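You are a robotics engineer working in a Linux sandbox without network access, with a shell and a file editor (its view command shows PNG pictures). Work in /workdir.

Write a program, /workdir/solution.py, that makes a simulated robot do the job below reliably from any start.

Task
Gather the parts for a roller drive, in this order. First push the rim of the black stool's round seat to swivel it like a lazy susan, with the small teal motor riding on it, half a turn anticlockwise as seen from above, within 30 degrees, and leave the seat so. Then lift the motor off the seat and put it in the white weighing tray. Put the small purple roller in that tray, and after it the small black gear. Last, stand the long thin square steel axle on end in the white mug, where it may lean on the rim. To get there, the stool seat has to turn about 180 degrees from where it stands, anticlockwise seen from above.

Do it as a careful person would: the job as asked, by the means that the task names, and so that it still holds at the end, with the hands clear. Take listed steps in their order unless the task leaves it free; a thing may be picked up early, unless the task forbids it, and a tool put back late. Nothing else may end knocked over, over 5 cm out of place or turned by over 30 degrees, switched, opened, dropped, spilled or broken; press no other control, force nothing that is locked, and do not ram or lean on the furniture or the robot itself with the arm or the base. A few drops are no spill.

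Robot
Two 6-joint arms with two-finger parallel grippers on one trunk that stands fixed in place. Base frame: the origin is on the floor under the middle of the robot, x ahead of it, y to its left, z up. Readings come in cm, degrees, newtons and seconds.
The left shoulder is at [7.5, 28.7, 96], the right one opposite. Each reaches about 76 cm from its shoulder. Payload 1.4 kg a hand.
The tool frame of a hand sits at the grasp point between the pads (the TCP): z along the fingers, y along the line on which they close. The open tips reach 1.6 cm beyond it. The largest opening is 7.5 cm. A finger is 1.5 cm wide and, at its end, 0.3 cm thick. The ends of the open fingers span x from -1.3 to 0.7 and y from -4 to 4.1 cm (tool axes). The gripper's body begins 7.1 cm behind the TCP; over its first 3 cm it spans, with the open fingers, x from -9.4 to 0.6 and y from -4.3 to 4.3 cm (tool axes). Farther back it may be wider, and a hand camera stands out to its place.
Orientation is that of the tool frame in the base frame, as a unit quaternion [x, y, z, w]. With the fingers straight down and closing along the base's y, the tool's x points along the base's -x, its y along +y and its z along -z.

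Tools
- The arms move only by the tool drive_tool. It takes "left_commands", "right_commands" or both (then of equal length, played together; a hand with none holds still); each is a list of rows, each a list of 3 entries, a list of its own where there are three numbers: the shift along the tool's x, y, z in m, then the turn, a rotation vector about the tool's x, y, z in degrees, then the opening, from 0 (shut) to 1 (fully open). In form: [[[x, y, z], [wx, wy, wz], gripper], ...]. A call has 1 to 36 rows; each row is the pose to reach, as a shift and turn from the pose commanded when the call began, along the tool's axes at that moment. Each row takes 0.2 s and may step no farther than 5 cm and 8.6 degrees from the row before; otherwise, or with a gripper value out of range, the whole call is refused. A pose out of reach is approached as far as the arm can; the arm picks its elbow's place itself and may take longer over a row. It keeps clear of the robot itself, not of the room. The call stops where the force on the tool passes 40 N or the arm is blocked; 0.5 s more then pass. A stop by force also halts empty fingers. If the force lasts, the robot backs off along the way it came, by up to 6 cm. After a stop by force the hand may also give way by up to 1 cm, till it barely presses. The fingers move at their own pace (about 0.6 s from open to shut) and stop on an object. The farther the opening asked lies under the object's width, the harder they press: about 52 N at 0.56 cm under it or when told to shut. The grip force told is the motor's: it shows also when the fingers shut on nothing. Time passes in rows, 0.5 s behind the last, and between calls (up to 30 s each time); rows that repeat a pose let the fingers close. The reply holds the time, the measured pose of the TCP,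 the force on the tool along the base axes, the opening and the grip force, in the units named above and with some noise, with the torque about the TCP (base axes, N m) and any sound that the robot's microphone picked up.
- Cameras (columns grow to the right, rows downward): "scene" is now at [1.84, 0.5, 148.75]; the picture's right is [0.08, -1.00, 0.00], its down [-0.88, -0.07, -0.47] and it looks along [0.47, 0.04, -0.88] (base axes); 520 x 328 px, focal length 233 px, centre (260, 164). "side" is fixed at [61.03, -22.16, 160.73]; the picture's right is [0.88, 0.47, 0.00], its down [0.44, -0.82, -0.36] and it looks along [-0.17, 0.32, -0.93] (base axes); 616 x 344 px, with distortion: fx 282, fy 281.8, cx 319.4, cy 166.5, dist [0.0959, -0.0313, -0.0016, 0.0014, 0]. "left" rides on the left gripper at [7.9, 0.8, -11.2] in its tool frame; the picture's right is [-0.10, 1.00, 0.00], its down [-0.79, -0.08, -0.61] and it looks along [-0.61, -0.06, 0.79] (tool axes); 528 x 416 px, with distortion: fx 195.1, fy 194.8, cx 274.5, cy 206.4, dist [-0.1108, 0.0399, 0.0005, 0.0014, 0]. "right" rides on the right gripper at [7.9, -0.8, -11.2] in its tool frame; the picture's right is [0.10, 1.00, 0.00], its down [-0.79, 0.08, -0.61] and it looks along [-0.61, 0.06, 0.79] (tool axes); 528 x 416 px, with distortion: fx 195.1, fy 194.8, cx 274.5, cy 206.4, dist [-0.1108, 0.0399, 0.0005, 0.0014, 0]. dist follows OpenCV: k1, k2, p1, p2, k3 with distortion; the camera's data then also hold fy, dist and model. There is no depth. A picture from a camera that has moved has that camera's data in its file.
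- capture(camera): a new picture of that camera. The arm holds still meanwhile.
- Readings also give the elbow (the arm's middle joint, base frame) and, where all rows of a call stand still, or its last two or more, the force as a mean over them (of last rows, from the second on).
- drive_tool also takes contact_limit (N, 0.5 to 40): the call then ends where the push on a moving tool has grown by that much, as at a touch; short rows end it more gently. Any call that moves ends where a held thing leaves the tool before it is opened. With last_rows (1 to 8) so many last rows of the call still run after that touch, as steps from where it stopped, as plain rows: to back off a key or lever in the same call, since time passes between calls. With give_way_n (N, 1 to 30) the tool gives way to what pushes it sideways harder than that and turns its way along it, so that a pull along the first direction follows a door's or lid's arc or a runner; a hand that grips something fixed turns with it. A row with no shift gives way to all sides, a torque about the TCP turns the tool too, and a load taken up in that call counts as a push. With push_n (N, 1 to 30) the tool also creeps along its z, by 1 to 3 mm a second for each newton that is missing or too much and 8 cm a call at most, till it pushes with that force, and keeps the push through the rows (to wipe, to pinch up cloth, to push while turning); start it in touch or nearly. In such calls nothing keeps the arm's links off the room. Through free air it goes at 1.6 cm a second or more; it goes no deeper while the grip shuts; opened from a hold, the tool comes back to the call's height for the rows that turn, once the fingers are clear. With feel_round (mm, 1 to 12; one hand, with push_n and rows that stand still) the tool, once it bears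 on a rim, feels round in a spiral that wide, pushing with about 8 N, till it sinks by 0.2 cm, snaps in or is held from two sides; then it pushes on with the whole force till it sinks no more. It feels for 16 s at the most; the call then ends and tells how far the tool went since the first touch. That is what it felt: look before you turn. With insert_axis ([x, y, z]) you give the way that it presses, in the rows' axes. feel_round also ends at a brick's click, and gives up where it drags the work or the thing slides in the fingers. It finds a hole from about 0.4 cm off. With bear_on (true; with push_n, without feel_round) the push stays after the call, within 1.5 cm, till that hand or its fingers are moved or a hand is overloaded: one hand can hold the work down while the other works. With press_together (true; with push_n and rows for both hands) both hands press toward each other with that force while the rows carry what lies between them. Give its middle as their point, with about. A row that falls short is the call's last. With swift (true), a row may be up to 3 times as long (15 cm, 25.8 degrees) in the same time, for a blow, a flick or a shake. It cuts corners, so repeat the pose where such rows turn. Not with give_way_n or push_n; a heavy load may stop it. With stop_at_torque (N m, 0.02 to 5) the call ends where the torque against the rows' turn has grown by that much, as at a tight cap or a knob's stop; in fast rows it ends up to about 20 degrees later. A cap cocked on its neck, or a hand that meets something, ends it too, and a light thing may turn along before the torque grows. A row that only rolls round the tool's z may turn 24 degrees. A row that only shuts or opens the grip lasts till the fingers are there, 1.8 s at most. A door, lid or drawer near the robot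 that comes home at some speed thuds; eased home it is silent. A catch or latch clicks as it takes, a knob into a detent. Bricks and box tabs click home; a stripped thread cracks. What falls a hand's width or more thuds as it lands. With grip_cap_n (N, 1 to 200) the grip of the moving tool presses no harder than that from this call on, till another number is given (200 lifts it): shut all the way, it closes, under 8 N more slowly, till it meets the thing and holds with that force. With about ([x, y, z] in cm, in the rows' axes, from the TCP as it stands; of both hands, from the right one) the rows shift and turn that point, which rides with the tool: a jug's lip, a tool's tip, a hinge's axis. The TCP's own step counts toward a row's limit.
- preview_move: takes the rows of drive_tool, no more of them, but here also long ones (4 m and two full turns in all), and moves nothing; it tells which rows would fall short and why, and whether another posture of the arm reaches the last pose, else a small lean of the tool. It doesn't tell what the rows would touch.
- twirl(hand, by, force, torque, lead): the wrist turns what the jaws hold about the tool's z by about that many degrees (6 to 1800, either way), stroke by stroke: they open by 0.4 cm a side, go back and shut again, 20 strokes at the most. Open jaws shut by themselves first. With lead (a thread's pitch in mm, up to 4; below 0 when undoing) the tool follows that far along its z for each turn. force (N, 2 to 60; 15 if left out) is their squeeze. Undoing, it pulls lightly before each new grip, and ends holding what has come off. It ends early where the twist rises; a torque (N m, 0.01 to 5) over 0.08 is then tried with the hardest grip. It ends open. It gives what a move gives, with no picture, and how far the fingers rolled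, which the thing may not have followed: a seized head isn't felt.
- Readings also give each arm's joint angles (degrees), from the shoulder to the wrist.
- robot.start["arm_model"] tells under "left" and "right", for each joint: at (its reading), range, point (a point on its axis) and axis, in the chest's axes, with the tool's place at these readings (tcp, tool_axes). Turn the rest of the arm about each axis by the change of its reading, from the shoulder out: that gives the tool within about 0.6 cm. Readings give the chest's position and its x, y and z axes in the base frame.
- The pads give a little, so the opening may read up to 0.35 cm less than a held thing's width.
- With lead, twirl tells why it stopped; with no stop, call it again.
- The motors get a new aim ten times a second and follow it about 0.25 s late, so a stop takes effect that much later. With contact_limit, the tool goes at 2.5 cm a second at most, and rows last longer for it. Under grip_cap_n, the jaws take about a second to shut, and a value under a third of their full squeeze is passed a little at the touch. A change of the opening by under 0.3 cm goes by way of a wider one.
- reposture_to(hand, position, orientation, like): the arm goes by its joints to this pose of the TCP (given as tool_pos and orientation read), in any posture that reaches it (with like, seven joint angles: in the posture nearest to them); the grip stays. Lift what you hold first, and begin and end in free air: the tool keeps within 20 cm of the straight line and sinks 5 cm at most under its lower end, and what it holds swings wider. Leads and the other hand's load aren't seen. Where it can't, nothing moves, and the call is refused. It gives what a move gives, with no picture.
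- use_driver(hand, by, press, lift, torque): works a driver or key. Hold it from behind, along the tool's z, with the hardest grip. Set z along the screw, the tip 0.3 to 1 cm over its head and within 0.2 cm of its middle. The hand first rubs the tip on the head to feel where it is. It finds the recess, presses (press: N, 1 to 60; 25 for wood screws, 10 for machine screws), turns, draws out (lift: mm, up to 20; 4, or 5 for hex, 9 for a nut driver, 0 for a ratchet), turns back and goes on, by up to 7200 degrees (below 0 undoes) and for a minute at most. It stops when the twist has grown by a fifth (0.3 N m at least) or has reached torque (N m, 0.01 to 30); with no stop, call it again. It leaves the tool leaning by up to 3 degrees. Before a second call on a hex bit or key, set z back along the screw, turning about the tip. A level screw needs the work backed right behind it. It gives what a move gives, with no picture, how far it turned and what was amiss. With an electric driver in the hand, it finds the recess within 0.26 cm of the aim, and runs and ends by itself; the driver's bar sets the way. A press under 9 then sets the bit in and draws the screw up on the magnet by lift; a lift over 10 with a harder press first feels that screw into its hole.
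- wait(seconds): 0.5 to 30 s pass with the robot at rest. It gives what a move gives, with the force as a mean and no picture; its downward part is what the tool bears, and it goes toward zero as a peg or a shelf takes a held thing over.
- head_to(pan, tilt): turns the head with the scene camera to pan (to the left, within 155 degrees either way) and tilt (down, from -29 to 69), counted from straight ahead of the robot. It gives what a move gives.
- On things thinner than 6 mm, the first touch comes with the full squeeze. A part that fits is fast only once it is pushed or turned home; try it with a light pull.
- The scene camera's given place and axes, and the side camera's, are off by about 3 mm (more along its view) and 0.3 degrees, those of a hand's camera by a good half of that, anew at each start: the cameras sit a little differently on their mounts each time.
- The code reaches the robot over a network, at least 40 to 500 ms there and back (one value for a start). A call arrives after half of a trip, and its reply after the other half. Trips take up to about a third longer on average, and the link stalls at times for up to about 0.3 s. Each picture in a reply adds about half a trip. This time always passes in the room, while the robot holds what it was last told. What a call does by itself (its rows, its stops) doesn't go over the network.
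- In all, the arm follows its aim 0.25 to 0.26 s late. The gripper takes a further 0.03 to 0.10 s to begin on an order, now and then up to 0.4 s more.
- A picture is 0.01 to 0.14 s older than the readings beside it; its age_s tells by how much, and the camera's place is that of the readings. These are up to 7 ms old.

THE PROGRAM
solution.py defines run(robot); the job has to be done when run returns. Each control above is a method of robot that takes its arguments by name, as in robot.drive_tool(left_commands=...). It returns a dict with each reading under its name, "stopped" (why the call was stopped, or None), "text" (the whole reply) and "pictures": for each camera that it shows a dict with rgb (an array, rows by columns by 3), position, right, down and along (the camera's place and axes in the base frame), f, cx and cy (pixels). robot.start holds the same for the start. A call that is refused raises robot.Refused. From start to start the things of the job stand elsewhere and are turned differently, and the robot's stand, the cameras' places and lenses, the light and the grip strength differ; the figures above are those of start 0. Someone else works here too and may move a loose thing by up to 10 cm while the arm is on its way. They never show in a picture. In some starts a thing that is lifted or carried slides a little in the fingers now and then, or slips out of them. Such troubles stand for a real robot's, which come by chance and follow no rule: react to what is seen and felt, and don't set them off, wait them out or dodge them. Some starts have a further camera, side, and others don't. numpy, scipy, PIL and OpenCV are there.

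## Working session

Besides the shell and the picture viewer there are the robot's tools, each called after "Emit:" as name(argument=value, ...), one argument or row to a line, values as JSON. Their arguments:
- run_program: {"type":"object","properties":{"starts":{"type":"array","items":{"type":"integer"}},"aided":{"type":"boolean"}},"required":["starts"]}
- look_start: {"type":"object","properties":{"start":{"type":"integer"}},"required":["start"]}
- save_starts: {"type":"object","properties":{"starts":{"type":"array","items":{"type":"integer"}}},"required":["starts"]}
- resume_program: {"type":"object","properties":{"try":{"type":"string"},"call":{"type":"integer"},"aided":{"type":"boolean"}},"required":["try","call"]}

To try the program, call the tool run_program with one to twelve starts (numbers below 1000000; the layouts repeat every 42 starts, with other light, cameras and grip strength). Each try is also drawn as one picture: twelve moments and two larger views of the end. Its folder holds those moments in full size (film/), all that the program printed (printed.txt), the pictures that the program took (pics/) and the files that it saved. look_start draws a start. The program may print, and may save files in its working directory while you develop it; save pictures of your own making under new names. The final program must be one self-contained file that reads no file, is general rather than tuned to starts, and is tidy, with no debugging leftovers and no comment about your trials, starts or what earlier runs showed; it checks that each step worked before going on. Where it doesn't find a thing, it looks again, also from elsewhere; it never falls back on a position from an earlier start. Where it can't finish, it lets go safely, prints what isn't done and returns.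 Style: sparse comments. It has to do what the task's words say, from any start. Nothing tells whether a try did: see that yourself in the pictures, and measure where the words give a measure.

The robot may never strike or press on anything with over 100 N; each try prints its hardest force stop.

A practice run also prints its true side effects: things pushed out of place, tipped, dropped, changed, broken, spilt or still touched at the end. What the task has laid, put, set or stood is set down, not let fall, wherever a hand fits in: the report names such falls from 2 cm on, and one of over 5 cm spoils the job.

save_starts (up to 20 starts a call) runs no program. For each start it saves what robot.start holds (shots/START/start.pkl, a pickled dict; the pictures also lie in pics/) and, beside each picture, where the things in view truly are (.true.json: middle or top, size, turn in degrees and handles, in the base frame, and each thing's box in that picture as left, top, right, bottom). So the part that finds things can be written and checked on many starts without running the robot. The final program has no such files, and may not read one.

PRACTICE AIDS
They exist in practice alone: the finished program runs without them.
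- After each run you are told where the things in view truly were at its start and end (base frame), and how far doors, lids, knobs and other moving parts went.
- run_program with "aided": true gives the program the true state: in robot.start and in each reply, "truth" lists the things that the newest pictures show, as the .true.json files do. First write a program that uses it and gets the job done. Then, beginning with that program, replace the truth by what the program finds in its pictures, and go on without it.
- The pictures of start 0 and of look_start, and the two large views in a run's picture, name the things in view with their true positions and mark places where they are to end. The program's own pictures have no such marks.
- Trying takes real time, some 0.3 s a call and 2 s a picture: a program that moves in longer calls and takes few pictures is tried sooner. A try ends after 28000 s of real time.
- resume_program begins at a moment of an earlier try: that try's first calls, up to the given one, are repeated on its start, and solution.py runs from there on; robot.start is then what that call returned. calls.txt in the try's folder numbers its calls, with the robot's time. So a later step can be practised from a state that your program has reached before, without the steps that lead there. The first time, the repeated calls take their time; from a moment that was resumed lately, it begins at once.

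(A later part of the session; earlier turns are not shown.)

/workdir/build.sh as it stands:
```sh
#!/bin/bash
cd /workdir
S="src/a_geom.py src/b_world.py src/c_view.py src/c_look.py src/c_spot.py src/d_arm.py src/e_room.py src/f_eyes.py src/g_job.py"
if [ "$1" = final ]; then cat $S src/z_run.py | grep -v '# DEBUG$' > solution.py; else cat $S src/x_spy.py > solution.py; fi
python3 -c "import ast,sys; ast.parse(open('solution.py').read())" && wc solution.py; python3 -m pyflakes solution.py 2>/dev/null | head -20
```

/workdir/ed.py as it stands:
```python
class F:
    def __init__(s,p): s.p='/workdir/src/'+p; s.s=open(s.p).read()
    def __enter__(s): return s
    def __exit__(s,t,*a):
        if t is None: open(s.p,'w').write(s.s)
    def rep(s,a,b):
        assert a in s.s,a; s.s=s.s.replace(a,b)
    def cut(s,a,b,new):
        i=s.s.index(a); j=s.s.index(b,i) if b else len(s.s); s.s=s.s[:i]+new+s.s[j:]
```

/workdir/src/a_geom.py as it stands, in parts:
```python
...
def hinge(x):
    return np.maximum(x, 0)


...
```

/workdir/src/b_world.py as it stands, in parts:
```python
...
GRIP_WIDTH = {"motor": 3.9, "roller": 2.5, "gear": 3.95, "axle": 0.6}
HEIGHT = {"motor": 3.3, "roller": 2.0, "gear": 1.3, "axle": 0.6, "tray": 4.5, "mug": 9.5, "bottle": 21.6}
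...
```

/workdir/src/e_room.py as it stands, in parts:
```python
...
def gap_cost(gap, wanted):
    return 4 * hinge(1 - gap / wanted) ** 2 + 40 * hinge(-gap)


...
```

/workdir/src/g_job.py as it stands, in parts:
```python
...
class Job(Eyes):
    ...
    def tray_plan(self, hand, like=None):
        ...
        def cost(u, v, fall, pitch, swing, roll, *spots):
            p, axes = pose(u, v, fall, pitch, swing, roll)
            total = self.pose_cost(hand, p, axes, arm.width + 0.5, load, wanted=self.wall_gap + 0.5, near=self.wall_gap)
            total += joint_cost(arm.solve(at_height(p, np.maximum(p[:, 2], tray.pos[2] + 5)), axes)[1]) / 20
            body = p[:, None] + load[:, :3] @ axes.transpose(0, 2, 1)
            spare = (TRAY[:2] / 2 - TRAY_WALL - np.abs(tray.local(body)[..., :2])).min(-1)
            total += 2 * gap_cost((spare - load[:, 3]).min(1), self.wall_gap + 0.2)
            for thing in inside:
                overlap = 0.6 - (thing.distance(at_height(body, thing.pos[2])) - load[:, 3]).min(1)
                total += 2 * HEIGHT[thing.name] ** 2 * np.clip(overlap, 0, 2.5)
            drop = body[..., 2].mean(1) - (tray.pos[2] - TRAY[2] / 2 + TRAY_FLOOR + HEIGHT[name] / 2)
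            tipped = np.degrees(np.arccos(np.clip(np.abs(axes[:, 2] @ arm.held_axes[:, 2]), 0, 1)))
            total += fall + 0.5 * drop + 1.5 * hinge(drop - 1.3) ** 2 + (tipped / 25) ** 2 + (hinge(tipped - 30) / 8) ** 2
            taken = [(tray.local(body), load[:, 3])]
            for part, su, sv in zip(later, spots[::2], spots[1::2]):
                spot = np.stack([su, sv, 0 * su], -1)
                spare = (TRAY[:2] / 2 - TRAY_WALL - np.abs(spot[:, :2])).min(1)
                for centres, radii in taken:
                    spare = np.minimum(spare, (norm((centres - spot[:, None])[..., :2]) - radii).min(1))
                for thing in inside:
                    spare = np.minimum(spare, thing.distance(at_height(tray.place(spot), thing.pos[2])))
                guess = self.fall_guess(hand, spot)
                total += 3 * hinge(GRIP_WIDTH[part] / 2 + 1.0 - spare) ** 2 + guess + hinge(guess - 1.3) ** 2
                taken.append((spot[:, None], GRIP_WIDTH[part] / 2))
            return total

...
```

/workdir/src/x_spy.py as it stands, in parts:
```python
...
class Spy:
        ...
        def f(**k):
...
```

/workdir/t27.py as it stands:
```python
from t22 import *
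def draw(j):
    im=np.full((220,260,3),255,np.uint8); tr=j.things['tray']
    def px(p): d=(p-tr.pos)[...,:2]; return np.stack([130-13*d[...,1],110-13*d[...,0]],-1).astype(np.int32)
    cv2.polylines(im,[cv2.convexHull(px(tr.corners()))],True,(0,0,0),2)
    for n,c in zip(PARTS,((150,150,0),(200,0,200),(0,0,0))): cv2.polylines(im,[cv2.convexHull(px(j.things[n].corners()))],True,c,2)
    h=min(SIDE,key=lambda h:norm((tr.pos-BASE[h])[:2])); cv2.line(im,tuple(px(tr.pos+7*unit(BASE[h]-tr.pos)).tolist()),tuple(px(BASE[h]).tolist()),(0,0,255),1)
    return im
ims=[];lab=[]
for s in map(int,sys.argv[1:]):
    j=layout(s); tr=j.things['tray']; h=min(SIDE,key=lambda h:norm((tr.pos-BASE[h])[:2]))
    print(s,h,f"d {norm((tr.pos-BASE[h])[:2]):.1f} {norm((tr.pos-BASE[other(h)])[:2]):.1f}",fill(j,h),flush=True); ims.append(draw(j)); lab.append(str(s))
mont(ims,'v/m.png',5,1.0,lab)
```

View /workdir/v/m.png

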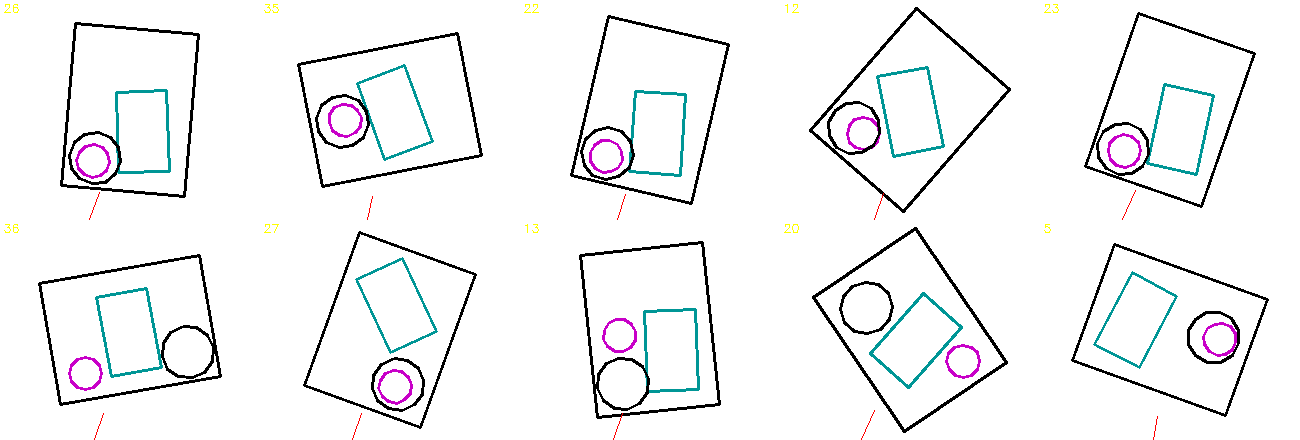

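```bash
cd /workdir && cat > e5.py <<'E'
from ed import F
with F('g_job.py') as f:
    f.rep('2 * HEIGHT[thing.name] ** 2 * np.clip(overlap, 0, 2.5)','7 * np.clip(overlap, 0, 1.3 * HEIGHT[thing.name])')
    f.rep('total += 2 * gap_cost((spare','total += 3 * gap_cost((spare')
    f.rep('total += 3 * hinge(GRIP_WIDTH[part]','total += 5 * hinge(GRIP_WIDTH[part]')
E
python3 e5.py && ./build.sh && python3 t27.py 26 35 22 12 23 36 27 13 20 5
```

```text
 1907 11430 94277 solution.py
26 left d 75.8 78.7  33.0 f2.9 p24 r -16 e31 |  35.6 f3.5 p28 r  11 e46 |  37.9 f4.0 p21 r  -8 e30
35 left d 75.5 86.3  34.3 f3.1 p18 r -30 e29 |  27.8 f3.1 p26 r -14 e31 |  26.2 f4.0 p21 r  29 e29
22 left d 75.3 81.9  29.7 f2.6 p27 r  -6 e30 |  33.7 f3.3 p31 r -13 e32 |  38.9 f4.3 p20 r  20 e30
12 left d 75.3 81.1  26.3 f3.0 p20 r -19 e31 |  26.8 f3.5 p28 r -13 e30 |  22.9 f3.2 p27 r  24 e32
23 left d 75.2 75.6  26.8 f2.3 p25 r  -8 e32 |  28.6 f2.9 p28 r  -3 e41 |  33.8 f4.0 p21 r -17 e31
36 left d 75.1 80.8  27.0 f2.5 p22 r -22 e30 |  28.6 f3.4 p28 r -12 e38 |  33.8 f4.2 p20 r -26 e30
27 left d 74.5 79.1  43.7 f4.1 p15 r  36 e29 |  94.1 f0.1 p34 r  -2 e32 |  32.4 f4.5 p27 r  12 e33
13 left d 74.3 79.7  17.0 f1.9 p26 r -12 e32 |  20.9 f3.0 p35 r   2 e33 |  24.1 f3.6 p25 r  10 e31
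20 left d 73.9 73.9  13.9 f2.0 p24 r  26 e30 |  13.4 f2.8 p34 r  16 e33 |  10.2 f2.9 p26 r -19 e31
5 left d 73.9 88.2  21.7 f2.3 p23 r  14 e30 |  23.5 f3.1 p23 r -30 e30 |  31.2 f3.2 p26 r -19 e31
```

View /workdir/v/m.png

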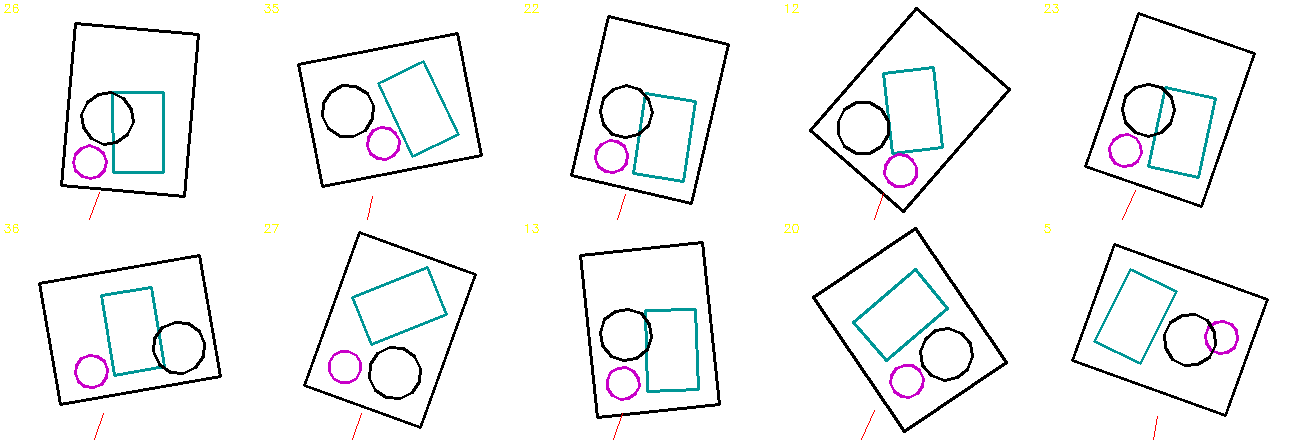

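Emit:
run_program(
  starts=[96,83,110,148,153,92,123,118,98,97,109,86],
  aided=true,
)

```text
start 96: the program ran to its end; ended at 576 s after 277 calls; force stops 0; side effects: none; picture: runs/019_start96/film.png
truly, at the start (base frame, cm): stool seat middle [50.0, -5.0, 46.3], turned to -0.0 degrees (shut 0.0, open 360.0); spare motor middle [53.2, 2.5, 51.1], turned -19.0 degrees; weighing tray middle [77.9, 7.5, 76.2], turned 139.0 degrees; roller middle [59.1, -13.8, 75.0], turned 69.0 degrees; small spur gear middle [60.0, -6.6, 74.6], turned -95.0 degrees; square axle middle [72.1, -25.0, 74.3], turned 0.0 degrees; mug middle [59.8, 16.3, 78.7], turned -24.0 degrees; lid middle [62.0, 30.0, 95.0], turned -90.0 degrees
truly, at the end (base frame, cm): stool seat middle [50.0, -5.0, 46.3], turned to 176.0 degrees (shut 0.0, open 360.0); spare motor middle [78.7, 5.6, 75.9], turned -137.0 degrees; weighing tray middle [77.9, 7.5, 76.2], turned 139.0 degrees; roller middle [74.1, 8.7, 75.3], turned 46.0 degrees; small spur gear middle [77.6, 11.0, 74.9], turned -102.0 degrees; square axle middle [57.1, 21.2, 83.2], turned 112.0 degrees; mug middle [59.1, 18.5, 78.7], turned 4.0 degrees; lid middle [62.0, 30.0, 95.0], turned -90.0 degrees
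truly, parts that move: stool seat turns from 0 (shut) to 360 (open) degrees: -0 at the start, -1.2 to 176 on the way, 176 at the end; hood flap turns from 0 (shut) to -75 (open) degrees: 0 at the start, 0 to 0 on the way, 0 at the end; omni wheel turns from 0 (shut) to 360 (open) degrees: 0 at the start, 0 to 0 on the way, 0 at the end; rear clamp turns from -40 (shut) to 0 (open) degrees: 0 at the start, 0 to 0 on the way, 0 at the end; surface cleaner trigger turns from 0 (shut) to 20 (open) degrees: -0 at the start, -0 to -0 on the way, -0 at the end; lift stick turns from -24 (shut) to 24 (open) degrees: -0 at the start, -0 to -0 on the way, -0 at the end; claw button slides from 0 (shut) to 2 (open) mm: -0 at the start, -0 to -0 on the way, -0 at the end; controller power button slides from 0 (shut) to 2 (open) mm: -0 at the start, -0 to -0 on the way, -0 at the end
Setback: the axle does not show between the hands
Done.

start 83: the program ran to its end; ended at 462 s after 265 calls; force stops 0; side effects: none; picture: runs/019_start83/film.png
truly, at the start (base frame, cm): stool seat middle [45.0, 5.0, 46.3], turned to -0.0 degrees (shut 0.0, open 360.0); spare motor middle [49.9, -5.7, 51.1], turned 135.0 degrees; weighing tray middle [70.6, 9.5, 76.2], turned 83.0 degrees; roller middle [52.1, -2.2, 75.0], turned -33.0 degrees; small spur gear middle [52.2, 17.3, 74.6], turned 0.0 degrees; square axle middle [67.1, -15.0, 74.3], turned 0.0 degrees; mug middle [63.8, 22.4, 78.7], turned 11.0 degrees; power strip switch middle [71.7, -26.4, 77.7], turned to -9.0 degrees (shut -9.0, open 9.0); lid middle [57.0, 40.0, 95.0], turned -90.0 degrees; lift stick middle [72.6, -11.3, 79.7], turned to -0.0 degrees (shut -24.0, open 24.0); rear clamp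 middle [63.2, -64.2, 89.0], turned to 0.0 degrees (shut -40.0, open 0.0); water bottle middle [57.0, 40.0, 84.6], turned -90.0 degrees; claw button middle [74.9, -9.1, 78.4], slid to -0.0 (shut 0.0, open 0.2); power strip middle [79.7, -23.1, 75.8], turned 23.0 degrees; hood flap middle [59.8, -60.2, 113.0], turned to 0.0 degrees (shut 0.0, open -75.0); controller power button middle [77.1, -9.8, 78.4], slid to -0.0 (shut 0.0, open 0.2)
truly, at the end (base frame, cm): stool seat middle [45.0, 5.0, 46.3], turned to 178.7 degrees (shut 0.0, open 360.0); spare motor middle [68.6, 7.1, 75.9], turned -99.0 degrees; weighing tray middle [69.1, 10.0, 76.2], turned 81.0 degrees; roller middle [71.0, 11.7, 75.3], turned 43.0 degrees; small spur gear middle [67.8, 12.4, 74.9], turned 2.0 degrees; square axle middle [59.3, 23.0, 83.0], turned 162.0 degrees; mug middle [63.8, 22.4, 78.7], turned 11.0 degrees; lid middle [57.0, 40.0, 95.0], turned -90.0 degrees; hood flap middle [59.8, -60.2, 113.0], turned to 0.0 degrees (shut 0.0, open -75.0); water bottle middle [57.0, 40.0, 84.6], turned -90.0 degrees
truly, parts that move: stool seat turns from 0 (shut) to 360 (open) degrees: -0 at the start, -0 to 178.7 on the way, 178.7 at the end; power strip switch turns from -9 (shut) to 9 (open) degrees: -9 at the start, -9 to -9 on the way, -9 at the end; lift stick turns from -24 (shut) to 24 (open) degrees: -0 at the start, -0 to -0 on the way, 0 at the end; rear clamp turns from -40 (shut) to 0 (open) degrees: 0 at the start, 0 to 0 on the way, 0 at the end; claw button slides from 0 (shut) to 2 (open) mm: -0 at the start, -0 to -0 on the way, -0 at the end; hood flap turns from 0 (shut) to -75 (open) degrees: 0 at the start, 0 to 0 on the way, 0 at the end; controller power button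 slides from 0 (shut) to 2 (open) mm: -0 at the start, -0 to -0 on the way, -0 at the end; omni wheel turns from 0 (shut) to 360 (open) degrees: 0 at the start, 0 to 0 on the way, 0 at the end
Done.

start 110: the program ran to its end; ended at 482 s after 263 calls; force stops 0; side effects: none; picture: runs/019_start110/film.png
truly, at the start (base frame, cm): stool seat middle [45.0, 0.0, 46.3], turned to 0.0 degrees (shut 0.0, open 360.0); spare motor middle [48.4, -0.3, 51.1], turned 72.0 degrees; weighing tray middle [77.1, 3.7, 76.2], turned -5.0 degrees; roller middle [61.5, -12.4, 75.0], turned 113.0 degrees; small spur gear middle [52.2, 7.0, 74.6], turned 122.0 degrees; square axle middle [67.1, -20.0, 74.3], turned 0.0 degrees; mug middle [73.1, 17.7, 78.7], turned -165.0 degrees; lid middle [57.0, 35.0, 95.0], turned -90.0 degrees; water bottle middle [57.0, 35.0, 84.6], turned -90.0 degrees
truly, at the end (base frame, cm): stool seat middle [45.0, 0.0, 46.3], turned to 172.6 degrees (shut 0.0, open 360.0); spare motor middle [75.9, 1.9, 75.9], turned -85.0 degrees; weighing tray middle [77.2, 3.8, 76.2], turned -6.0 degrees; roller middle [75.0, 5.4, 75.3], turned 128.0 degrees; small spur gear middle [77.6, 6.2, 76.0], turned 92.0 degrees; square axle middle [77.1, 16.5, 83.0], turned -37.0 degrees; mug middle [73.1, 17.7, 78.7], turned -165.0 degrees; lid middle [57.0, 35.0, 95.0], turned -90.0 degrees; hood flap middle [59.8, -65.2, 113.0], turned to 0.0 degrees (shut 0.0, open -75.0); water bottle middle [57.0, 35.0, 84.6], turned -90.0 degrees
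truly, parts that move: stool seat turns from 0 (shut) to 360 (open) degrees: 0 at the start, -1.8 to 172.6 on the way, 172.6 at the end; hood flap turns from 0 (shut) to -75 (open) degrees: 0 at the start, 0 to 0 on the way, 0 at the end; surface cleaner trigger turns from 0 (shut) to 20 (open) degrees: -0 at the start, -0 to -0 on the way, -0 at the end; omni wheel turns from 0 (shut) to 360 (open) degrees: 0 at the start, 0 to 0 on the way, 0 at the end; rear clamp turns from -40 (shut) to 0 (open) degrees: 0 at the start, 0 to 0 on the way, 0 at the end; tank valve turns from 0 (shut) to 10 (open) degrees: 0 at the start, 0 to 0 on the way, 0 at the end; omni wheel turns from 0 (shut) to 360 (open) degrees: 0 at the start, 0 to 0 on the way, 0 at the end; air vent button slides from 0 (shut) to 2 (open) mm: -0 at the start, -0 to -0 on the way, -0 at the end
Setback: the roller did not show where it was expected
Done.

start 148: the program ran to its end; ended at 482 s after 263 calls; force stops 0; side effects: none; picture: runs/019_start148/film.png
truly, at the start (base frame, cm): stool seat middle [50.0, 5.0, 46.3], turned to -0.0 degrees (shut 0.0, open 360.0); spare motor middle [56.5, 3.3, 51.1], turned 123.0 degrees; weighing tray middle [78.2, 8.7, 76.2], turned -13.0 degrees; roller middle [66.2, 2.7, 75.0], turned 86.0 degrees; small spur gear middle [58.3, 9.7, 74.6], turned -128.0 degrees; square axle middle [72.1, -15.0, 74.3], turned 0.0 degrees; mug middle [67.7, 20.5, 78.7], turned 179.0 degrees; power strip switch middle [76.7, -26.4, 77.7], turned to -9.0 degrees (shut -9.0, open 9.0); lid middle [62.0, 40.0, 95.0], turned -90.0 degrees; lift stick middle [77.6, -11.3, 79.7], turned to -0.0 degrees (shut -24.0, open 24.0); rear clamp middle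 [68.2, -64.2, 89.0], turned to 0.0 degrees (shut -40.0, open 0.0)
truly, at the end (base frame, cm): stool seat middle [50.0, 5.0, 46.3], turned to 184.1 degrees (shut 0.0, open 360.0); spare motor middle [76.8, 7.8, 75.9], turned -100.0 degrees; weighing tray middle [78.1, 9.3, 76.2], turned -15.0 degrees; roller middle [78.6, 11.7, 75.5], turned 107.0 degrees; small spur gear middle [75.3, 12.3, 74.9], turned -104.0 degrees; square axle middle [67.6, 22.6, 83.1], turned 142.0 degrees; mug middle [67.7, 20.5, 78.7], turned 179.0 degrees; lid middle [62.0, 40.0, 95.0], turned -90.0 degrees
truly, parts that move: stool seat turns from 0 (shut) to 360 (open) degrees: -0 at the start, -0 to 184.1 on the way, 184.1 at the end; power strip switch turns from -9 (shut) to 9 (open) degrees: -9 at the start, -9 to -9 on the way, -9 at the end; lift stick turns from -24 (shut) to 24 (open) degrees: -0 at the start, -0 to -0 on the way, 0 at the end; rear clamp turns from -40 (shut) to 0 (open) degrees: 0 at the start, 0 to 0 on the way, 0 at the end; omni wheel turns from 0 (shut) to 360 (open) degrees: 0 at the start, 0 to 0 on the way, 0 at the end; hood flap turns from 0 (shut) to -75 (open) degrees: 0 at the start, 0 to 0 on the way, 0 at the end; omni wheel turns from 0 (shut) to 360 (open) degrees: 0 at the start, 0 to 0 on the way, 0 at the end; drive stick turns from -24 (shut) to 24 (open) degrees: 0 at the start, 0 to 0 on the way, 0 at the end
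Done.

start 153: the program ran to its end; ended at 462 s after 252 calls; force stops 0; side effects: none; picture: runs/019_start153/film.png
truly, at the start (base frame, cm): stool seat middle [50.0, 0.0, 46.3], turned to 0.0 degrees (shut 0.0, open 360.0); spare motor middle [53.9, -0.1, 51.1], turned -30.0 degrees; weighing tray middle [76.5, 5.9, 76.2], turned 160.0 degrees; roller middle [61.0, -0.2, 75.0], turned -66.0 degrees; small spur gear middle [57.1, 20.4, 74.6], turned -152.0 degrees; square axle middle [72.1, -20.0, 74.3], turned 0.0 degrees; mug middle [61.5, 11.2, 78.7], turned 175.0 degrees; lid middle [62.0, 35.0, 95.0], turned -90.0 degrees; water bottle middle [62.0, 35.0, 84.6], turned -90.0 degrees
truly, at the end (base frame, cm): stool seat middle [50.0, 0.0, 46.3], turned to 183.2 degrees (shut 0.0, open 360.0); spare motor middle [74.9, 5.8, 75.9], turned 86.0 degrees; weighing tray middle [76.2, 6.0, 76.2], turned 161.0 degrees; roller middle [74.4, 9.8, 75.3], turned -36.0 degrees; small spur gear middle [73.8, 6.4, 78.2], turned -119.0 degrees; square axle middle [70.2, 16.6, 84.8], turned -32.0 degrees; mug middle [67.7, 17.2, 78.7], turned 172.0 degrees; lid middle [62.0, 35.0, 95.0], turned -90.0 degrees
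truly, parts that move: stool seat turns from 0 (shut) to 360 (open) degrees: 0 at the start, -0.4 to 183.2 on the way, 183.2 at the end; lift stick turns from -24 (shut) to 24 (open) degrees: -0 at the start, -0 to 0.1 on the way, 0.1 at the end; claw button slides from 0 (shut) to 2 (open) mm: -0 at the start, -0 to -0 on the way, -0 at the end; controller power button slides from 0 (shut) to 2 (open) mm: -0 at the start, -0 to -0 on the way, -0 at the end; conveyor button slides from 0 (shut) to 2 (open) mm: -0 at the start, -0 to -0 on the way, -0 at the end; drive stick turns from -24 (shut) to 24 (open) degrees: 0 at the start, 0 to 0 on the way, 0 at the end; power strip switch turns from -9 (shut) to 9 (open) degrees: -9 at the start, -9 to -9 on the way, -9 at the end; surface cleaner trigger turns from 0 (shut) to 20 (open) degrees: -0 at the start, -0 to -0 on the way, -0 at the end
Done.

start 92: the program ran to its end; ended at 614 s after 300 calls; force stops 0; side effects: none; picture: runs/019_start92/film.png
truly, at the start (base frame, cm): stool seat middle [45.0, 0.0, 46.3], turned to 0.0 degrees (shut 0.0, open 360.0); spare motor middle [54.5, 4.1, 51.1], turned -113.0 degrees; weighing tray middle [68.4, 2.8, 76.2], turned -178.0 degrees; roller middle [54.3, -12.4, 75.0], turned -129.0 degrees; small spur gear middle [57.2, 2.0, 74.6], turned 77.0 degrees; square axle middle [67.1, -20.0, 74.3], turned 0.0 degrees; mug middle [56.0, 18.0, 78.7], turned 65.0 degrees; lid middle [57.0, 35.0, 95.0], turned -90.0 degrees
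truly, at the end (base frame, cm): stool seat middle [45.0, 0.0, 46.3], turned to 182.9 degrees (shut 0.0, open 360.0); spare motor middle [67.1, 1.6, 75.9], turned 77.0 degrees; weighing tray middle [68.4, 3.2, 76.2], turned -177.0 degrees; roller middle [72.6, 1.6, 75.3], turned -74.0 degrees; small spur gear middle [72.1, 5.0, 74.9], turned 80.0 degrees; square axle middle [53.3, 14.4, 83.2], turned 55.0 degrees; mug middle [56.0, 18.0, 78.7], turned 65.0 degrees; lid middle [57.0, 35.0, 95.0], turned -90.0 degrees; hood flap middle [59.8, -65.2, 113.0], turned to 0.0 degrees (shut 0.0, open -75.0); water bottle middle [57.0, 35.0, 84.6], turned -90.0 degrees
truly, parts that move: stool seat turns from 0 (shut) to 360 (open) degrees: 0 at the start, 0 to 182.9 on the way, 182.9 at the end; hood flap turns from 0 (shut) to -75 (open) degrees: 0 at the start, 0 to 0 on the way, 0 at the end; omni wheel turns from 0 (shut) to 360 (open) degrees: 0 at the start, 0 to 0 on the way, 0 at the end; rear clamp turns from -40 (shut) to 0 (open) degrees: 0 at the start, 0 to 0 on the way, 0 at the end; omni wheel turns from 0 (shut) to 360 (open) degrees: 0 at the start, 0 to 0 on the way, 0 at the end; omni wheel turns from 0 (shut) to 360 (open) degrees: 0 at the start, 0 to 0 on the way, 0 at the end; power strip switch turns from -9 (shut) to 9 (open) degrees: -9 at the start, -9 to -9 on the way, -9 at the end; lift stick turns from -24 (shut) to 24 (open) degrees: -0 at the start, -0 to -0 on the way, -0 at the end
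Done.

start 123: the program ran to its end; ended at 477 s after 232 calls; force stops 0; side effects: none; picture: runs/019_start123/film.png
truly, at the start (base frame, cm): stool seat middle [46.0, -24.7, 46.3], turned to 0.0 degrees (shut 0.0, open 360.0); spare motor middle [54.6, -26.4, 51.1], turned 152.0 degrees; weighing tray middle [77.6, -34.8, 76.2], turned 122.0 degrees; roller middle [56.8, -37.0, 75.0], turned -176.0 degrees; small spur gear middle [53.3, -27.2, 74.6], turned 168.0 degrees; square axle middle [47.4, -54.5, 74.3], turned -45.0 degrees; mug middle [68.2, -19.7, 78.7], turned 44.0 degrees; lift stick middle [54.0, -55.8, 79.7], turned to -0.0 degrees (shut -24.0, open 24.0); power strip switch middle [42.6, -65.8, 77.7], turned to -9.0 degrees (shut -9.0, open 9.0)
truly, at the end (base frame, cm): stool seat middle [46.0, -24.7, 46.3], turned to 181.4 degrees (shut 0.0, open 360.0); spare motor middle [79.0, -36.7, 75.9], turned -68.0 degrees; weighing tray middle [77.3, -34.1, 76.2], turned 119.0 degrees; roller middle [77.7, -33.3, 75.6], turned 83.0 degrees; small spur gear middle [74.6, -32.2, 74.9], turned 180.0 degrees; square axle middle [64.6, -22.4, 83.2], turned 30.0 degrees; mug middle [68.2, -19.7, 78.7], turned 44.0 degrees; hood flap middle [10.4, -81.3, 113.0], turned to 0.0 degrees (shut 0.0, open -75.0); power strip switch middle [42.6, -65.8, 77.7], turned to -9.0 degrees (shut -9.0, open 9.0); lift stick middle [54.0, -55.8, 79.7], turned to -0.0 degrees (shut -24.0, open 24.0); rear clamp middle [9.9, -86.5, 89.0], turned to 0.0 degrees (shut -40.0, open 0.0)
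truly, parts that move: stool seat turns from 0 (shut) to 360 (open) degrees: 0 at the start, -1 to 181.4 on the way, 181.4 at the end; lift stick turns from -24 (shut) to 24 (open) degrees: -0 at the start, -0 to -0 on the way, -0 at the end; power strip switch turns from -9 (shut) to 9 (open) degrees: -9 at the start, -9 to -9 on the way, -9 at the end; rear clamp turns from -40 (shut) to 0 (open) degrees: 0 at the start, 0 to 0 on the way, 0 at the end; hood flap turns from 0 (shut) to -75 (open) degrees: 0 at the start, 0 to 0 on the way, 0 at the end; drive stick turns from -24 (shut) to 24 (open) degrees: 0 at the start, 0 to 0 on the way, 0 at the end; surface cleaner trigger turns from 0 (shut) to 20 (open) degrees: -0 at the start, -0 to -0 on the way, -0 at the end; claw button slides from 0 (shut) to 2 (open) mm: -0 at the start, -0 to -0 on the way, -0 at the end
Done.

start 118: the program ran to its end; ended at 468 s after 238 calls; force stops 0; side effects: none; picture: runs/019_start118/film.png
truly, at the start (base frame, cm): stool seat middle [38.9, -31.8, 46.3], turned to -0.0 degrees (shut 0.0, open 360.0); spare motor middle [37.4, -33.7, 51.1], turned -50.0 degrees; weighing tray middle [71.3, -45.7, 76.2], turned 77.0 degrees; roller middle [48.0, -39.7, 75.0], turned -159.0 degrees; small spur gear middle [52.5, -35.1, 74.6], turned 163.0 degrees; square axle middle [40.3, -61.6, 74.3], turned -45.0 degrees; mug middle [60.4, -28.3, 78.7], turned 145.0 degrees; lift stick middle [46.9, -62.9, 79.7], turned to -0.0 degrees (shut -24.0, open 24.0); claw button middle [50.1, -62.9, 78.4], slid to -0.0 (shut 0.0, open 0.2); controller power button middle [51.1, -65.0, 78.4], slid to -0.0 (shut 0.0, open 0.2); conveyor button middle [53.4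, -65.2, 78.4], slid to -0.0 (shut 0.0, open 0.2); game controller middle [52.3, -63.3, 75.9], turned 145.0 degrees; power strip switch middle [35.5, -72.9, 77.7], turned to -9.0 degrees (shut -9.0, open 9.0); drive stick middle [54.6, -68.2, 79.7], turned to 0.0 degrees (shut -24.0, open 24.0)
truly, at the end (base frame, cm): stool seat middle [38.9, -31.8, 46.3], turned to 173.0 degrees (shut 0.0, open 360.0); spare motor middle [71.7, -43.4, 75.9], turned 78.0 degrees; weighing tray middle [69.8, -45.8, 76.2], turned 78.0 degrees; roller middle [72.0, -49.8, 75.3], turned -106.0 degrees; small spur gear middle [68.7, -49.0, 74.9], turned 132.0 degrees; square axle middle [62.8, -26.7, 83.0], turned -108.0 degrees; mug middle [60.4, -28.3, 78.7], turned 145.0 degrees; lift stick middle [48.0, -61.8, 79.7], turned to 0.0 degrees (shut -24.0, open 24.0); power strip switch middle [35.5, -72.9, 77.7], turned to -9.0 degrees (shut -9.0, open 9.0); claw button middle [51.2, -62.2, 78.4], slid to -0.0 (shut 0.0, open 0.2); controller power button middle [52.0, -64.4, 78.4], slid to -0.0 (shut 0.0, open 0.2)
truly, parts that move: stool seat turns from 0 (shut) to 360 (open) degrees: -0 at the start, -3.5 to 173 on the way, 173 at the end; lift stick turns from -24 (shut) to 24 (open) degrees: -0 at the start, -0 to -0 on the way, 0 at the end; claw button slides from 0 (shut) to 2 (open) mm: -0 at the start, -0 to -0 on the way, -0 at the end; controller power button slides from 0 (shut) to 2 (open) mm: -0 at the start, -0 to -0 on the way, -0 at the end; conveyor button slides from 0 (shut) to 2 (open) mm: -0 at the start, -0 to -0 on the way, -0 at the end; power strip switch turns from -9 (shut) to 9 (open) degrees: -9 at the start, -9 to -9 on the way, -9 at the end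; drive stick turns from -24 (shut) to 24 (open) degrees: 0 at the start, 0 to 0 on the way, 0 at the end; surface cleaner trigger turns from 0 (shut) to 20 (open) degrees: -0 at the start, -0 to -0 on the way, -0 at the end
Done.

start 98: the program ran to its end; ended at 510 s after 240 calls; force stops 0; side effects: none; picture: runs/019_start98/film.png
truly, at the start (base frame, cm): stool seat middle [38.9, -31.8, 46.3], turned to -0.0 degrees (shut 0.0, open 360.0); spare motor middle [43.1, -36.2, 51.1], turned -52.0 degrees; weighing tray middle [69.0, -50.5, 76.2], turned -136.0 degrees; roller middle [51.6, -41.3, 75.0], turned -130.0 degrees; small spur gear middle [65.1, -35.9, 74.6], turned 70.0 degrees; square axle middle [40.3, -61.6, 74.3], turned -45.0 degrees; mug middle [61.7, -26.4, 78.7], turned -138.0 degrees; lift stick middle [46.9, -62.9, 79.7], turned to -0.0 degrees (shut -24.0, open 24.0)
truly, at the end (base frame, cm): stool seat middle [38.9, -31.8, 46.3], turned to 174.2 degrees (shut 0.0, open 360.0); spare motor middle [67.5, -51.9, 75.9], turned 45.0 degrees; weighing tray middle [69.0, -50.4, 76.2], turned -135.0 degrees; roller middle [70.5, -46.8, 75.6], turned -129.0 degrees; small spur gear middle [72.4, -49.9, 74.9], turned 13.0 degrees; square axle middle [61.1, -27.1, 83.0], turned 42.0 degrees; mug middle [61.7, -26.4, 78.7], turned -138.0 degrees; lift stick middle [46.9, -62.9, 79.7], turned to -0.0 degrees (shut -24.0, open 24.0); power strip switch middle [35.5, -72.9, 77.7], turned to -9.0 degrees (shut -9.0, open 9.0)
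truly, parts that move: stool seat turns from 0 (shut) to 360 (open) degrees: -0 at the start, -3.1 to 174.2 on the way, 174.2 at the end; lift stick turns from -24 (shut) to 24 (open) degrees: -0 at the start, -0 to -0 on the way, -0 at the end; power strip switch turns from -9 (shut) to 9 (open) degrees: -9 at the start, -9 to -9 on the way, -9 at the end; drive stick turns from -24 (shut) to 24 (open) degrees: 0 at the start, 0 to 0 on the way, 0 at the end; surface cleaner trigger turns from 0 (shut) to 20 (open) degrees: -0 at the start, -0 to -0 on the way, -0 at the end; claw button slides from 0 (shut) to 2 (open) mm: -0 at the start, -0 to -0 on the way, -0 at the end; conveyor button slides from 0 (shut) to 2 (open) mm: -0 at the start, -0 to -0 on the way, -0 at the end; controller power button slides from 0 (shut) to 2 (open) mm: -0 at the start, -0 to -0 on the way, -0 at the end
Done.

start 97: the program ran to its end; ended at 902 s after 490 calls; force stops 0; side effects: mug was pushed out of place; picture: runs/019_start97/film.png
truly, at the start (base frame, cm): stool seat middle [45.0, 5.0, 46.3], turned to -0.0 degrees (shut 0.0, open 360.0); spare motor middle [44.7, 2.1, 51.1], turned 12.0 degrees; weighing tray middle [76.6, 7.0, 76.2], turned -174.0 degrees; roller middle [55.3, 14.3, 75.0], turned 116.0 degrees; small spur gear middle [53.1, 23.8, 74.6], turned 122.0 degrees; square axle middle [67.1, -15.0, 74.3], turned 0.0 degrees; mug middle [79.8, 28.0, 78.7], turned 91.0 degrees; power strip switch middle [71.7, -26.4, 77.7], turned to -9.0 degrees (shut -9.0, open 9.0); lid middle [57.0, 40.0, 95.0], turned -90.0 degrees; lift stick middle [72.6, -11.3, 79.7], turned to -0.0 degrees (shut -24.0, open 24.0); water bottle middle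 [57.0, 40.0, 84.6], turned -90.0 degrees; rear clamp middle [63.2, -64.2, 89.0], turned to 0.0 degrees (shut -40.0, open 0.0); power strip middle [79.7, -23.1, 75.8], turned 23.0 degrees; game controller middle [76.7, -7.8, 75.9], turned -170.0 degrees; omni wheel middle [51.3, -71.6, 77.5], turned to 0.0 degrees (shut 0.0, open 360.0); omni wheel middle [74.4, -56.0, 77.5], turned to 0.0 degrees (shut 0.0, open 360.0)
truly, at the end (base frame, cm): stool seat middle [45.0, 5.0, 46.3], turned to 173.4 degrees (shut 0.0, open 360.0); spare motor middle [78.5, 7.2, 75.9], turned -137.0 degrees; weighing tray middle [76.5, 7.2, 76.2], turned -176.0 degrees; roller middle [73.8, 9.2, 75.3], turned 137.0 degrees; small spur gear middle [74.5, 5.2, 74.9], turned 53.0 degrees; square axle middle [58.4, 18.6, 74.3], turned -122.0 degrees; mug middle [70.3, 30.5, 78.7], turned 50.0 degrees; lid middle [57.0, 40.0, 95.0], turned -90.0 degrees; hood flap middle [59.8, -60.2, 113.0], turned to 0.0 degrees (shut 0.0, open -75.0); water bottle middle [57.0, 40.0, 84.6], turned -90.0 degrees
truly, parts that move: stool seat turns from 0 (shut) to 360 (open) degrees: -0 at the start, -0 to 173.5 on the way, 173.4 at the end; power strip switch turns from -9 (shut) to 9 (open) degrees: -9 at the start, -9 to -9 on the way, -9 at the end; lift stick turns from -24 (shut) to 24 (open) degrees: -0 at the start, -0 to -0 on the way, -0 at the end; rear clamp turns from -40 (shut) to 0 (open) degrees: 0 at the start, 0 to 0 on the way, 0 at the end; omni wheel turns from 0 (shut) to 360 (open) degrees: 0 at the start, 0 to 0 on the way, 0 at the end; omni wheel turns from 0 (shut) to 360 (open) degrees: 0 at the start, 0 to 0 on the way, 0 at the end; hood flap turns from 0 (shut) to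 -75 (open) degrees: 0 at the start, 0 to 0 on the way, 0 at the end; air vent button slides from 0 (shut) to 2 (open) mm: -0 at the start, -0 to -0 on the way, -0 at the end
Setback: the axle did not go into the mug
Setback: the axle did not go into the mug
Setback: the axle did not go into the mug
Setback: the axle did not go into the mug
Setback: the axle did not go into the mug
Setback: the axle did not go into the mug
Setback: the left arm fell short
Setback: the axle did not go into the mug
Setback: the left arm fell short
Setback: the left arm fell short
Not done: stand the axle in the mug

start 109: the program ran to its end; ended at 559 s after 260 calls; force stops 0; side effects: none; picture: runs/019_start109/film.png
truly, at the start (base frame, cm): stool seat middle [45.0, 0.0, 46.3], turned to -0.0 degrees (shut 0.0, open 360.0); spare motor middle [43.2, 8.3, 51.1], turned -34.0 degrees; weighing tray middle [67.9, 1.6, 76.2], turned -176.0 degrees; roller middle [55.4, 0.1, 75.0], turned 32.0 degrees; small spur gear middle [52.2, 12.6, 74.6], turned 12.0 degrees; square axle middle [67.1, -20.0, 74.3], turned 0.0 degrees; mug middle [78.5, 15.5, 78.7], turned 6.0 degrees; lid middle [57.0, 35.0, 95.0], turned -90.0 degrees; water bottle middle [57.0, 35.0, 84.6], turned -90.0 degrees
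truly, at the end (base frame, cm): stool seat middle [45.0, 0.0, 46.3], turned to 176.5 degrees (shut 0.0, open 360.0); spare motor middle [66.0, 3.2, 75.9], turned 96.0 degrees; weighing tray middle [67.9, 1.8, 76.2], turned -176.0 degrees; roller middle [72.1, -1.2, 75.3], turned 37.0 degrees; small spur gear middle [71.7, 3.1, 74.9], turned -56.0 degrees; square axle middle [77.4, 15.4, 84.8], turned -9.0 degrees; mug middle [78.5, 15.5, 78.7], turned 6.0 degrees; lid middle [57.0, 35.0, 95.0], turned -90.0 degrees; hood flap middle [59.8, -65.2, 113.0], turned to 0.0 degrees (shut 0.0, open -75.0); water bottle middle [57.0, 35.0, 84.6], turned -90.0 degrees
truly, parts that move: stool seat turns from 0 (shut) to 360 (open) degrees: -0 at the start, -0 to 176.5 on the way, 176.5 at the end; hood flap turns from 0 (shut) to -75 (open) degrees: 0 at the start, 0 to 0 on the way, 0 at the end; lift stick turns from -24 (shut) to 24 (open) degrees: -0 at the start, -0 to -0 on the way, -0 at the end; power strip switch turns from -9 (shut) to 9 (open) degrees: -9 at the start, -9 to -9 on the way, -9 at the end; drive stick turns from -24 (shut) to 24 (open) degrees: 0 at the start, 0 to 0 on the way, 0 at the end; surface cleaner trigger turns from 0 (shut) to 20 (open) degrees: -0 at the start, -0 to -0 on the way, -0 at the end; claw button slides from 0 (shut) to 2 (open) mm: -0 at the start, -0 to -0 on the way, -0 at the end; controller power button slides from 0 (shut) to 2 (open) mm: -0 at the start, -0 to -0 on the way, -0 at the end
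Done.

start 86: the program ran to its end; ended at 562 s after 259 calls; force stops 0; side effects: none; picture: runs/019_start86/film.png
truly, at the start (base frame, cm): stool seat middle [50.0, 5.0, 46.3], turned to 0.0 degrees (shut 0.0, open 360.0); spare motor middle [59.4, -2.6, 51.1], turned 179.0 degrees; weighing tray middle [71.4, 9.2, 76.2], turned -94.0 degrees; roller middle [61.0, -5.8, 75.0], turned -8.0 degrees; small spur gear middle [55.9, 22.4, 74.6], turned -81.0 degrees; square axle middle [72.1, -15.0, 74.3], turned 0.0 degrees; mug middle [77.3, 21.4, 78.7], turned 0.0 degrees
truly, at the end (base frame, cm): stool seat middle [50.0, 5.0, 46.3], turned to 188.2 degrees (shut 0.0, open 360.0); spare motor middle [71.3, 6.5, 75.9], turned 74.0 degrees; weighing tray middle [71.2, 9.6, 76.2], turned -94.0 degrees; roller middle [74.5, 11.7, 75.3], turned 14.0 degrees; small spur gear middle [71.3, 12.1, 74.9], turned -39.0 degrees; square axle middle [73.9, 23.6, 83.1], turned 129.0 degrees; mug middle [77.3, 21.4, 78.7], turned 0.0 degrees; lid middle [62.0, 40.0, 95.0], turned -90.0 degrees
truly, parts that move: stool seat turns from 0 (shut) to 360 (open) degrees: 0 at the start, 0 to 188.2 on the way, 188.2 at the end; omni wheel turns from 0 (shut) to 360 (open) degrees: 0 at the start, 0 to 0 on the way, 0 at the end; rear clamp turns from -40 (shut) to 0 (open) degrees: 0 at the start, 0 to 0 on the way, 0 at the end; hood flap turns from 0 (shut) to -75 (open) degrees: 0 at the start, 0 to 0 on the way, 0 at the end; tank valve turns from 0 (shut) to 10 (open) degrees: 0 at the start, 0 to 0 on the way, 0 at the end; omni wheel turns from 0 (shut) to 360 (open) degrees: 0 at the start, 0 to 0 on the way, 0 at the end; lift stick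 turns from -24 (shut) to 24 (open) degrees: -0 at the start, -0.1 to -0 on the way, -0.1 at the end; power strip switch turns from -9 (shut) to 9 (open) degrees: -9 at the start, -9 to -9 on the way, -9 at the end
Done.
```

```bash
cd /workdir && sed -n '/^standing/,$p' runs/019_start97/out.txt | cut -c1-150 | head -48; echo; grep -n "MOVED\|Setback\|  offer 0" runs/019_start96/out.txt | cut -c1-200; grep -h "  error" runs/019_*/out.txt | head -20; grep -h "  offer 0" runs/01[89]_*/out.txt | awk '{print $2}' | sort | head -12 | xargs
```

```text
standing 0.8912096022405411 [ -3.  67.  55. -24.  -0.   0.] [ 0.11 -0.01 -0.99]
  face right [ 61.42  71.34 -98.1   33.09] 0.6
  close mug right 0.78 shift [-0.47  0.3  -0.34] skew [-1.7 -1.1 -0.1]
  close mug right 0.75 shift [-0.02  0.37  0.05] skew [-0.6  0.1 -0.3]
  NOT SPOTTED mug False pic 51
  foot [0.65 0.44] [-2.08  0.21 10.22] [-0.59  0.4   0.33]
  close mug right 0.75 shift [-0.11 -0.01  0.02] skew [ 0.2  0.3 -0.5]
  NOT SPOTTED mug False pic 53
  foot [0.7  0.62] [-0.77 -0.46  5.94] [ 0.1  -0.06 -3.95]
  error [-0.25  0.15  0.  ] [0.92 1.   3.18]
    lower 0.2 at [ 0.07  0.01 -0.24] moved 1.12 droop [ 0.27  0.01 -0.37] F [-1.8, 0.6, 1.4]
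    lower 1.0 at [ 0.13 -0.02 -0.94] moved 0.70 droop [ 0.27  0.01 -0.37] F [-5.0, 0.1, 0.0]
    lower 1.8 at [ 0.28  0.01 -1.73] moved 0.79 droop [ 0.27  0.01 -0.37] F [-1.1, 0.6, 0.3]
    lower 2.6 at [ 0.32  0.01 -2.64] moved 0.91 droop [ 0.27  0.01 -0.37] F [3.6, -0.6, 1.2]
    lower 3.4 at [ 0.5  -0.01 -3.43] moved 0.79 droop [ 0.27  0.01 -0.37] F [5.8, 0.1, 1.7]
    lower 4.2 at [ 0.54  0.04 -4.03] moved 0.60 droop [ 0.27  0.01 -0.37] F [-11.1, 1.1, 0.6]
    lower 5.0 at [ 0.66 -0.04 -5.02] moved 0.99 droop [ 0.27  0.01 -0.37] F [4.1, -0.6, 0.7]
    lower 5.8 at [ 0.8  -0.03 -5.53] moved 0.51 droop [ 0.27  0.01 -0.37] F [1.0, 0.0, 1.5]
    lower 6.6 at [ 0.83 -0.05 -6.45] moved 0.92 droop [ 0.27  0.01 -0.37] F [-2.5, 0.3, 1.2]
    lower 7.4 at [ 0.9  -0.03 -7.41] moved 0.96 droop [ 0.27  0.01 -0.37] F [-1.0, -0.1, 2.2]
    lower 8.2 at [ 1.01 -0.06 -8.17] moved 0.76 droop [ 0.27  0.01 -0.37] F [-4.0, -0.2, 1.4]
    lower 9.0 at [ 1.15 -0.05 -8.61] moved 0.44 droop [ 0.27  0.01 -0.37] F [-0.9, 0.0, 2.4]
    lower 9.8 at [ 1.31 -0.08 -8.65] moved 0.04 droop [ 0.27  0.01 -0.37] F [-6.5, -0.1, 2.0]
Setback: the axle did not go into the mug
standing 0.8912096022405411 [ -3.  67.  55. -24.  -0.   0.] [ 0.11 -0.01 -0.99]
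  face right [ 60.86  71.38 -98.56  33.65] 0.7
  close mug right 0.74 shift [-0.82  0.84 -0.11] skew [-1.9 -0.1 -1. ]
  close mug right 0.71 shift [ 0.01  0.12 -0.2 ] skew [ 0.2 -0.3  0.1]
  NOT SPOTTED mug False pic 57
  foot [0.71 0.57] [-1.18  0.1   6.07] [ 0.33  0.17 -3.84]
  close mug right 0.70 shift [-0.06 -0.06 -0.12] skew [ 0.1 -0.3  0.1]
  NOT SPOTTED mug False pic 59
  foot [0.62 0.53] [-2.19  0.4   9.88] [-0.57  0.56 -0.31]
  error [-0.13  0.34  0.  ] [0.94 1.   3.16]
    lower 0.2 at [ 0.14  0.16 -0.07] moved 1.37 droop [ 0.29 -0.06 -0.16] F [10.9, 0.1, 1.8]
    lower 1.0 at [ 0.2   0.04 -0.61] moved 0.54 droop [ 0.29 -0.06 -0.16] F [0.4, 0.1, 2.2]
    lower 1.8 at [ 0.29  0.01 -1.28] moved 0.67 droop [ 0.29 -0.06 -0.16] F [-1.4, 0.2, 1.0]
    lower 2.6 at [ 0.46 -0.01 -2.14] moved 0.86 droop [ 0.29 -0.06 -0.16] F [1.2, 0.4, 1.7]
    lower 3.4 at [ 0.54  0.03 -3.12] moved 0.98 droop [ 0.29 -0.06 -0.16] F [-3.4, 0.4, 1.1]
    lower 4.2 at [ 0.62  0.   -3.67] moved 0.55 droop [ 0.29 -0.06 -0.16] F [-0.7, 0.9, 1.4]
    lower 5.0 at [ 0.66 -0.02 -4.61] moved 0.94 droop [ 0.29 -0.06 -0.16] F [1.2, 0.5, 0.9]
    lower 5.8 at [ 0.78 -0.04 -5.44] moved 0.83 droop [ 0.29 -0.06 -0.16] F [-2.9, 0.9, 0.5]
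    lower 6.6 at [ 0.82 -0.03 -6.36] moved 0.92 droop [ 0.29 -0.06 -0.16] F [-3.7, 0.7, 0.5]
    lower 7.4 at [ 0.98  0.   -7.38] moved 1.02 droop [ 0.29 -0.06 -0.16] F [-3.2, 0.2, 2.2]
    lower 8.2 at [ 0.98 -0.06 -8.32] moved 0.94 droop [ 0.29 -0.06 -0.16] F [-4.7, 0.3, 0.9]
    lower 9.0 at [ 1.11 -0.01 -8.63] moved 0.31 droop [ 0.29 -0.06 -0.16] F [-9.8, 1.0, 1.4]
    lower 9.8 at [ 1.32 -0.03 -8.66] moved 0.03 droop [ 0.29 -0.06 -0.16] F [-8.2, 0.2, 2.5]
    lower 10.6 at [ 1.54 -0.07 -8.68] moved 0.02 droop [ 0.29 -0.06 -0.16] F [-5.7, 0.1, 2.5]

24:  MOVED motor [ 0.7 -0.6  0.2] -1.0 call 63
31:  MOVED mug [0.35 0.76 0.  ] 17.0 call 71
35:  MOVED mug [ 1.49 -0.2   0.2 ] 6.0 call 87
37:  MOVED mug [-2.39  0.4  -0.1 ] 6.0 call 91
103:  offer 0.42 [-2.33 -2.17  0.65]
104:Setback: the axle does not show between the hands
107:  offer 0.85 [-1.41  1.61  1.25]
109:  offer 0.94 [-1.23  1.46  1.04]
  error [-1.46  0.88  0.  ] [1.   1.32 2.78]
  error [-0.63  2.06  0.  ] [1.   1.34 2.76]
  error [-0.52  0.88  0.  ] [1.   1.65 2.45]
  error [ 0.4  -0.58  0.  ] [1.   1.39 2.71]
  error [-0.4   0.28  0.  ] [1.   1.35 2.75]
  error [-1.36 -0.72  0.  ] [1.  1.5 2.6]
  error [-0.15  0.84  0.  ] [1.   1.53 2.57]
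  error [-1.88 -0.25  0.  ] [1.   1.21 2.89]
  error [-1.25 -0.71  0.  ] [1.   1.57 2.53]
  error [-0.32 -0.45  0.  ] [1.   1.28 2.82]
  error [-0.25  0.15  0.  ] [0.92 1.   3.18]
  error [-0.13  0.34  0.  ] [0.94 1.   3.16]
  error [0.36 1.04 0.  ] [0.93 1.   3.17]
  error [-0.38 -0.09  0.  ] [1.   1.03 3.07]
  error [-0.09  0.45  0.  ] [0.83 1.   3.27]
  error [-0.16  0.06  0.  ] [0.79 1.   3.31]
  error [-0.07  0.15  0.  ] [0.88 1.   3.22]
  error [-0.65 -0.18  0.  ] [1.   1.51 2.59]
0.42 0.45 0.47 0.48 0.52 0.60 0.61 0.62 0.62 0.63 0.64 0.65
```

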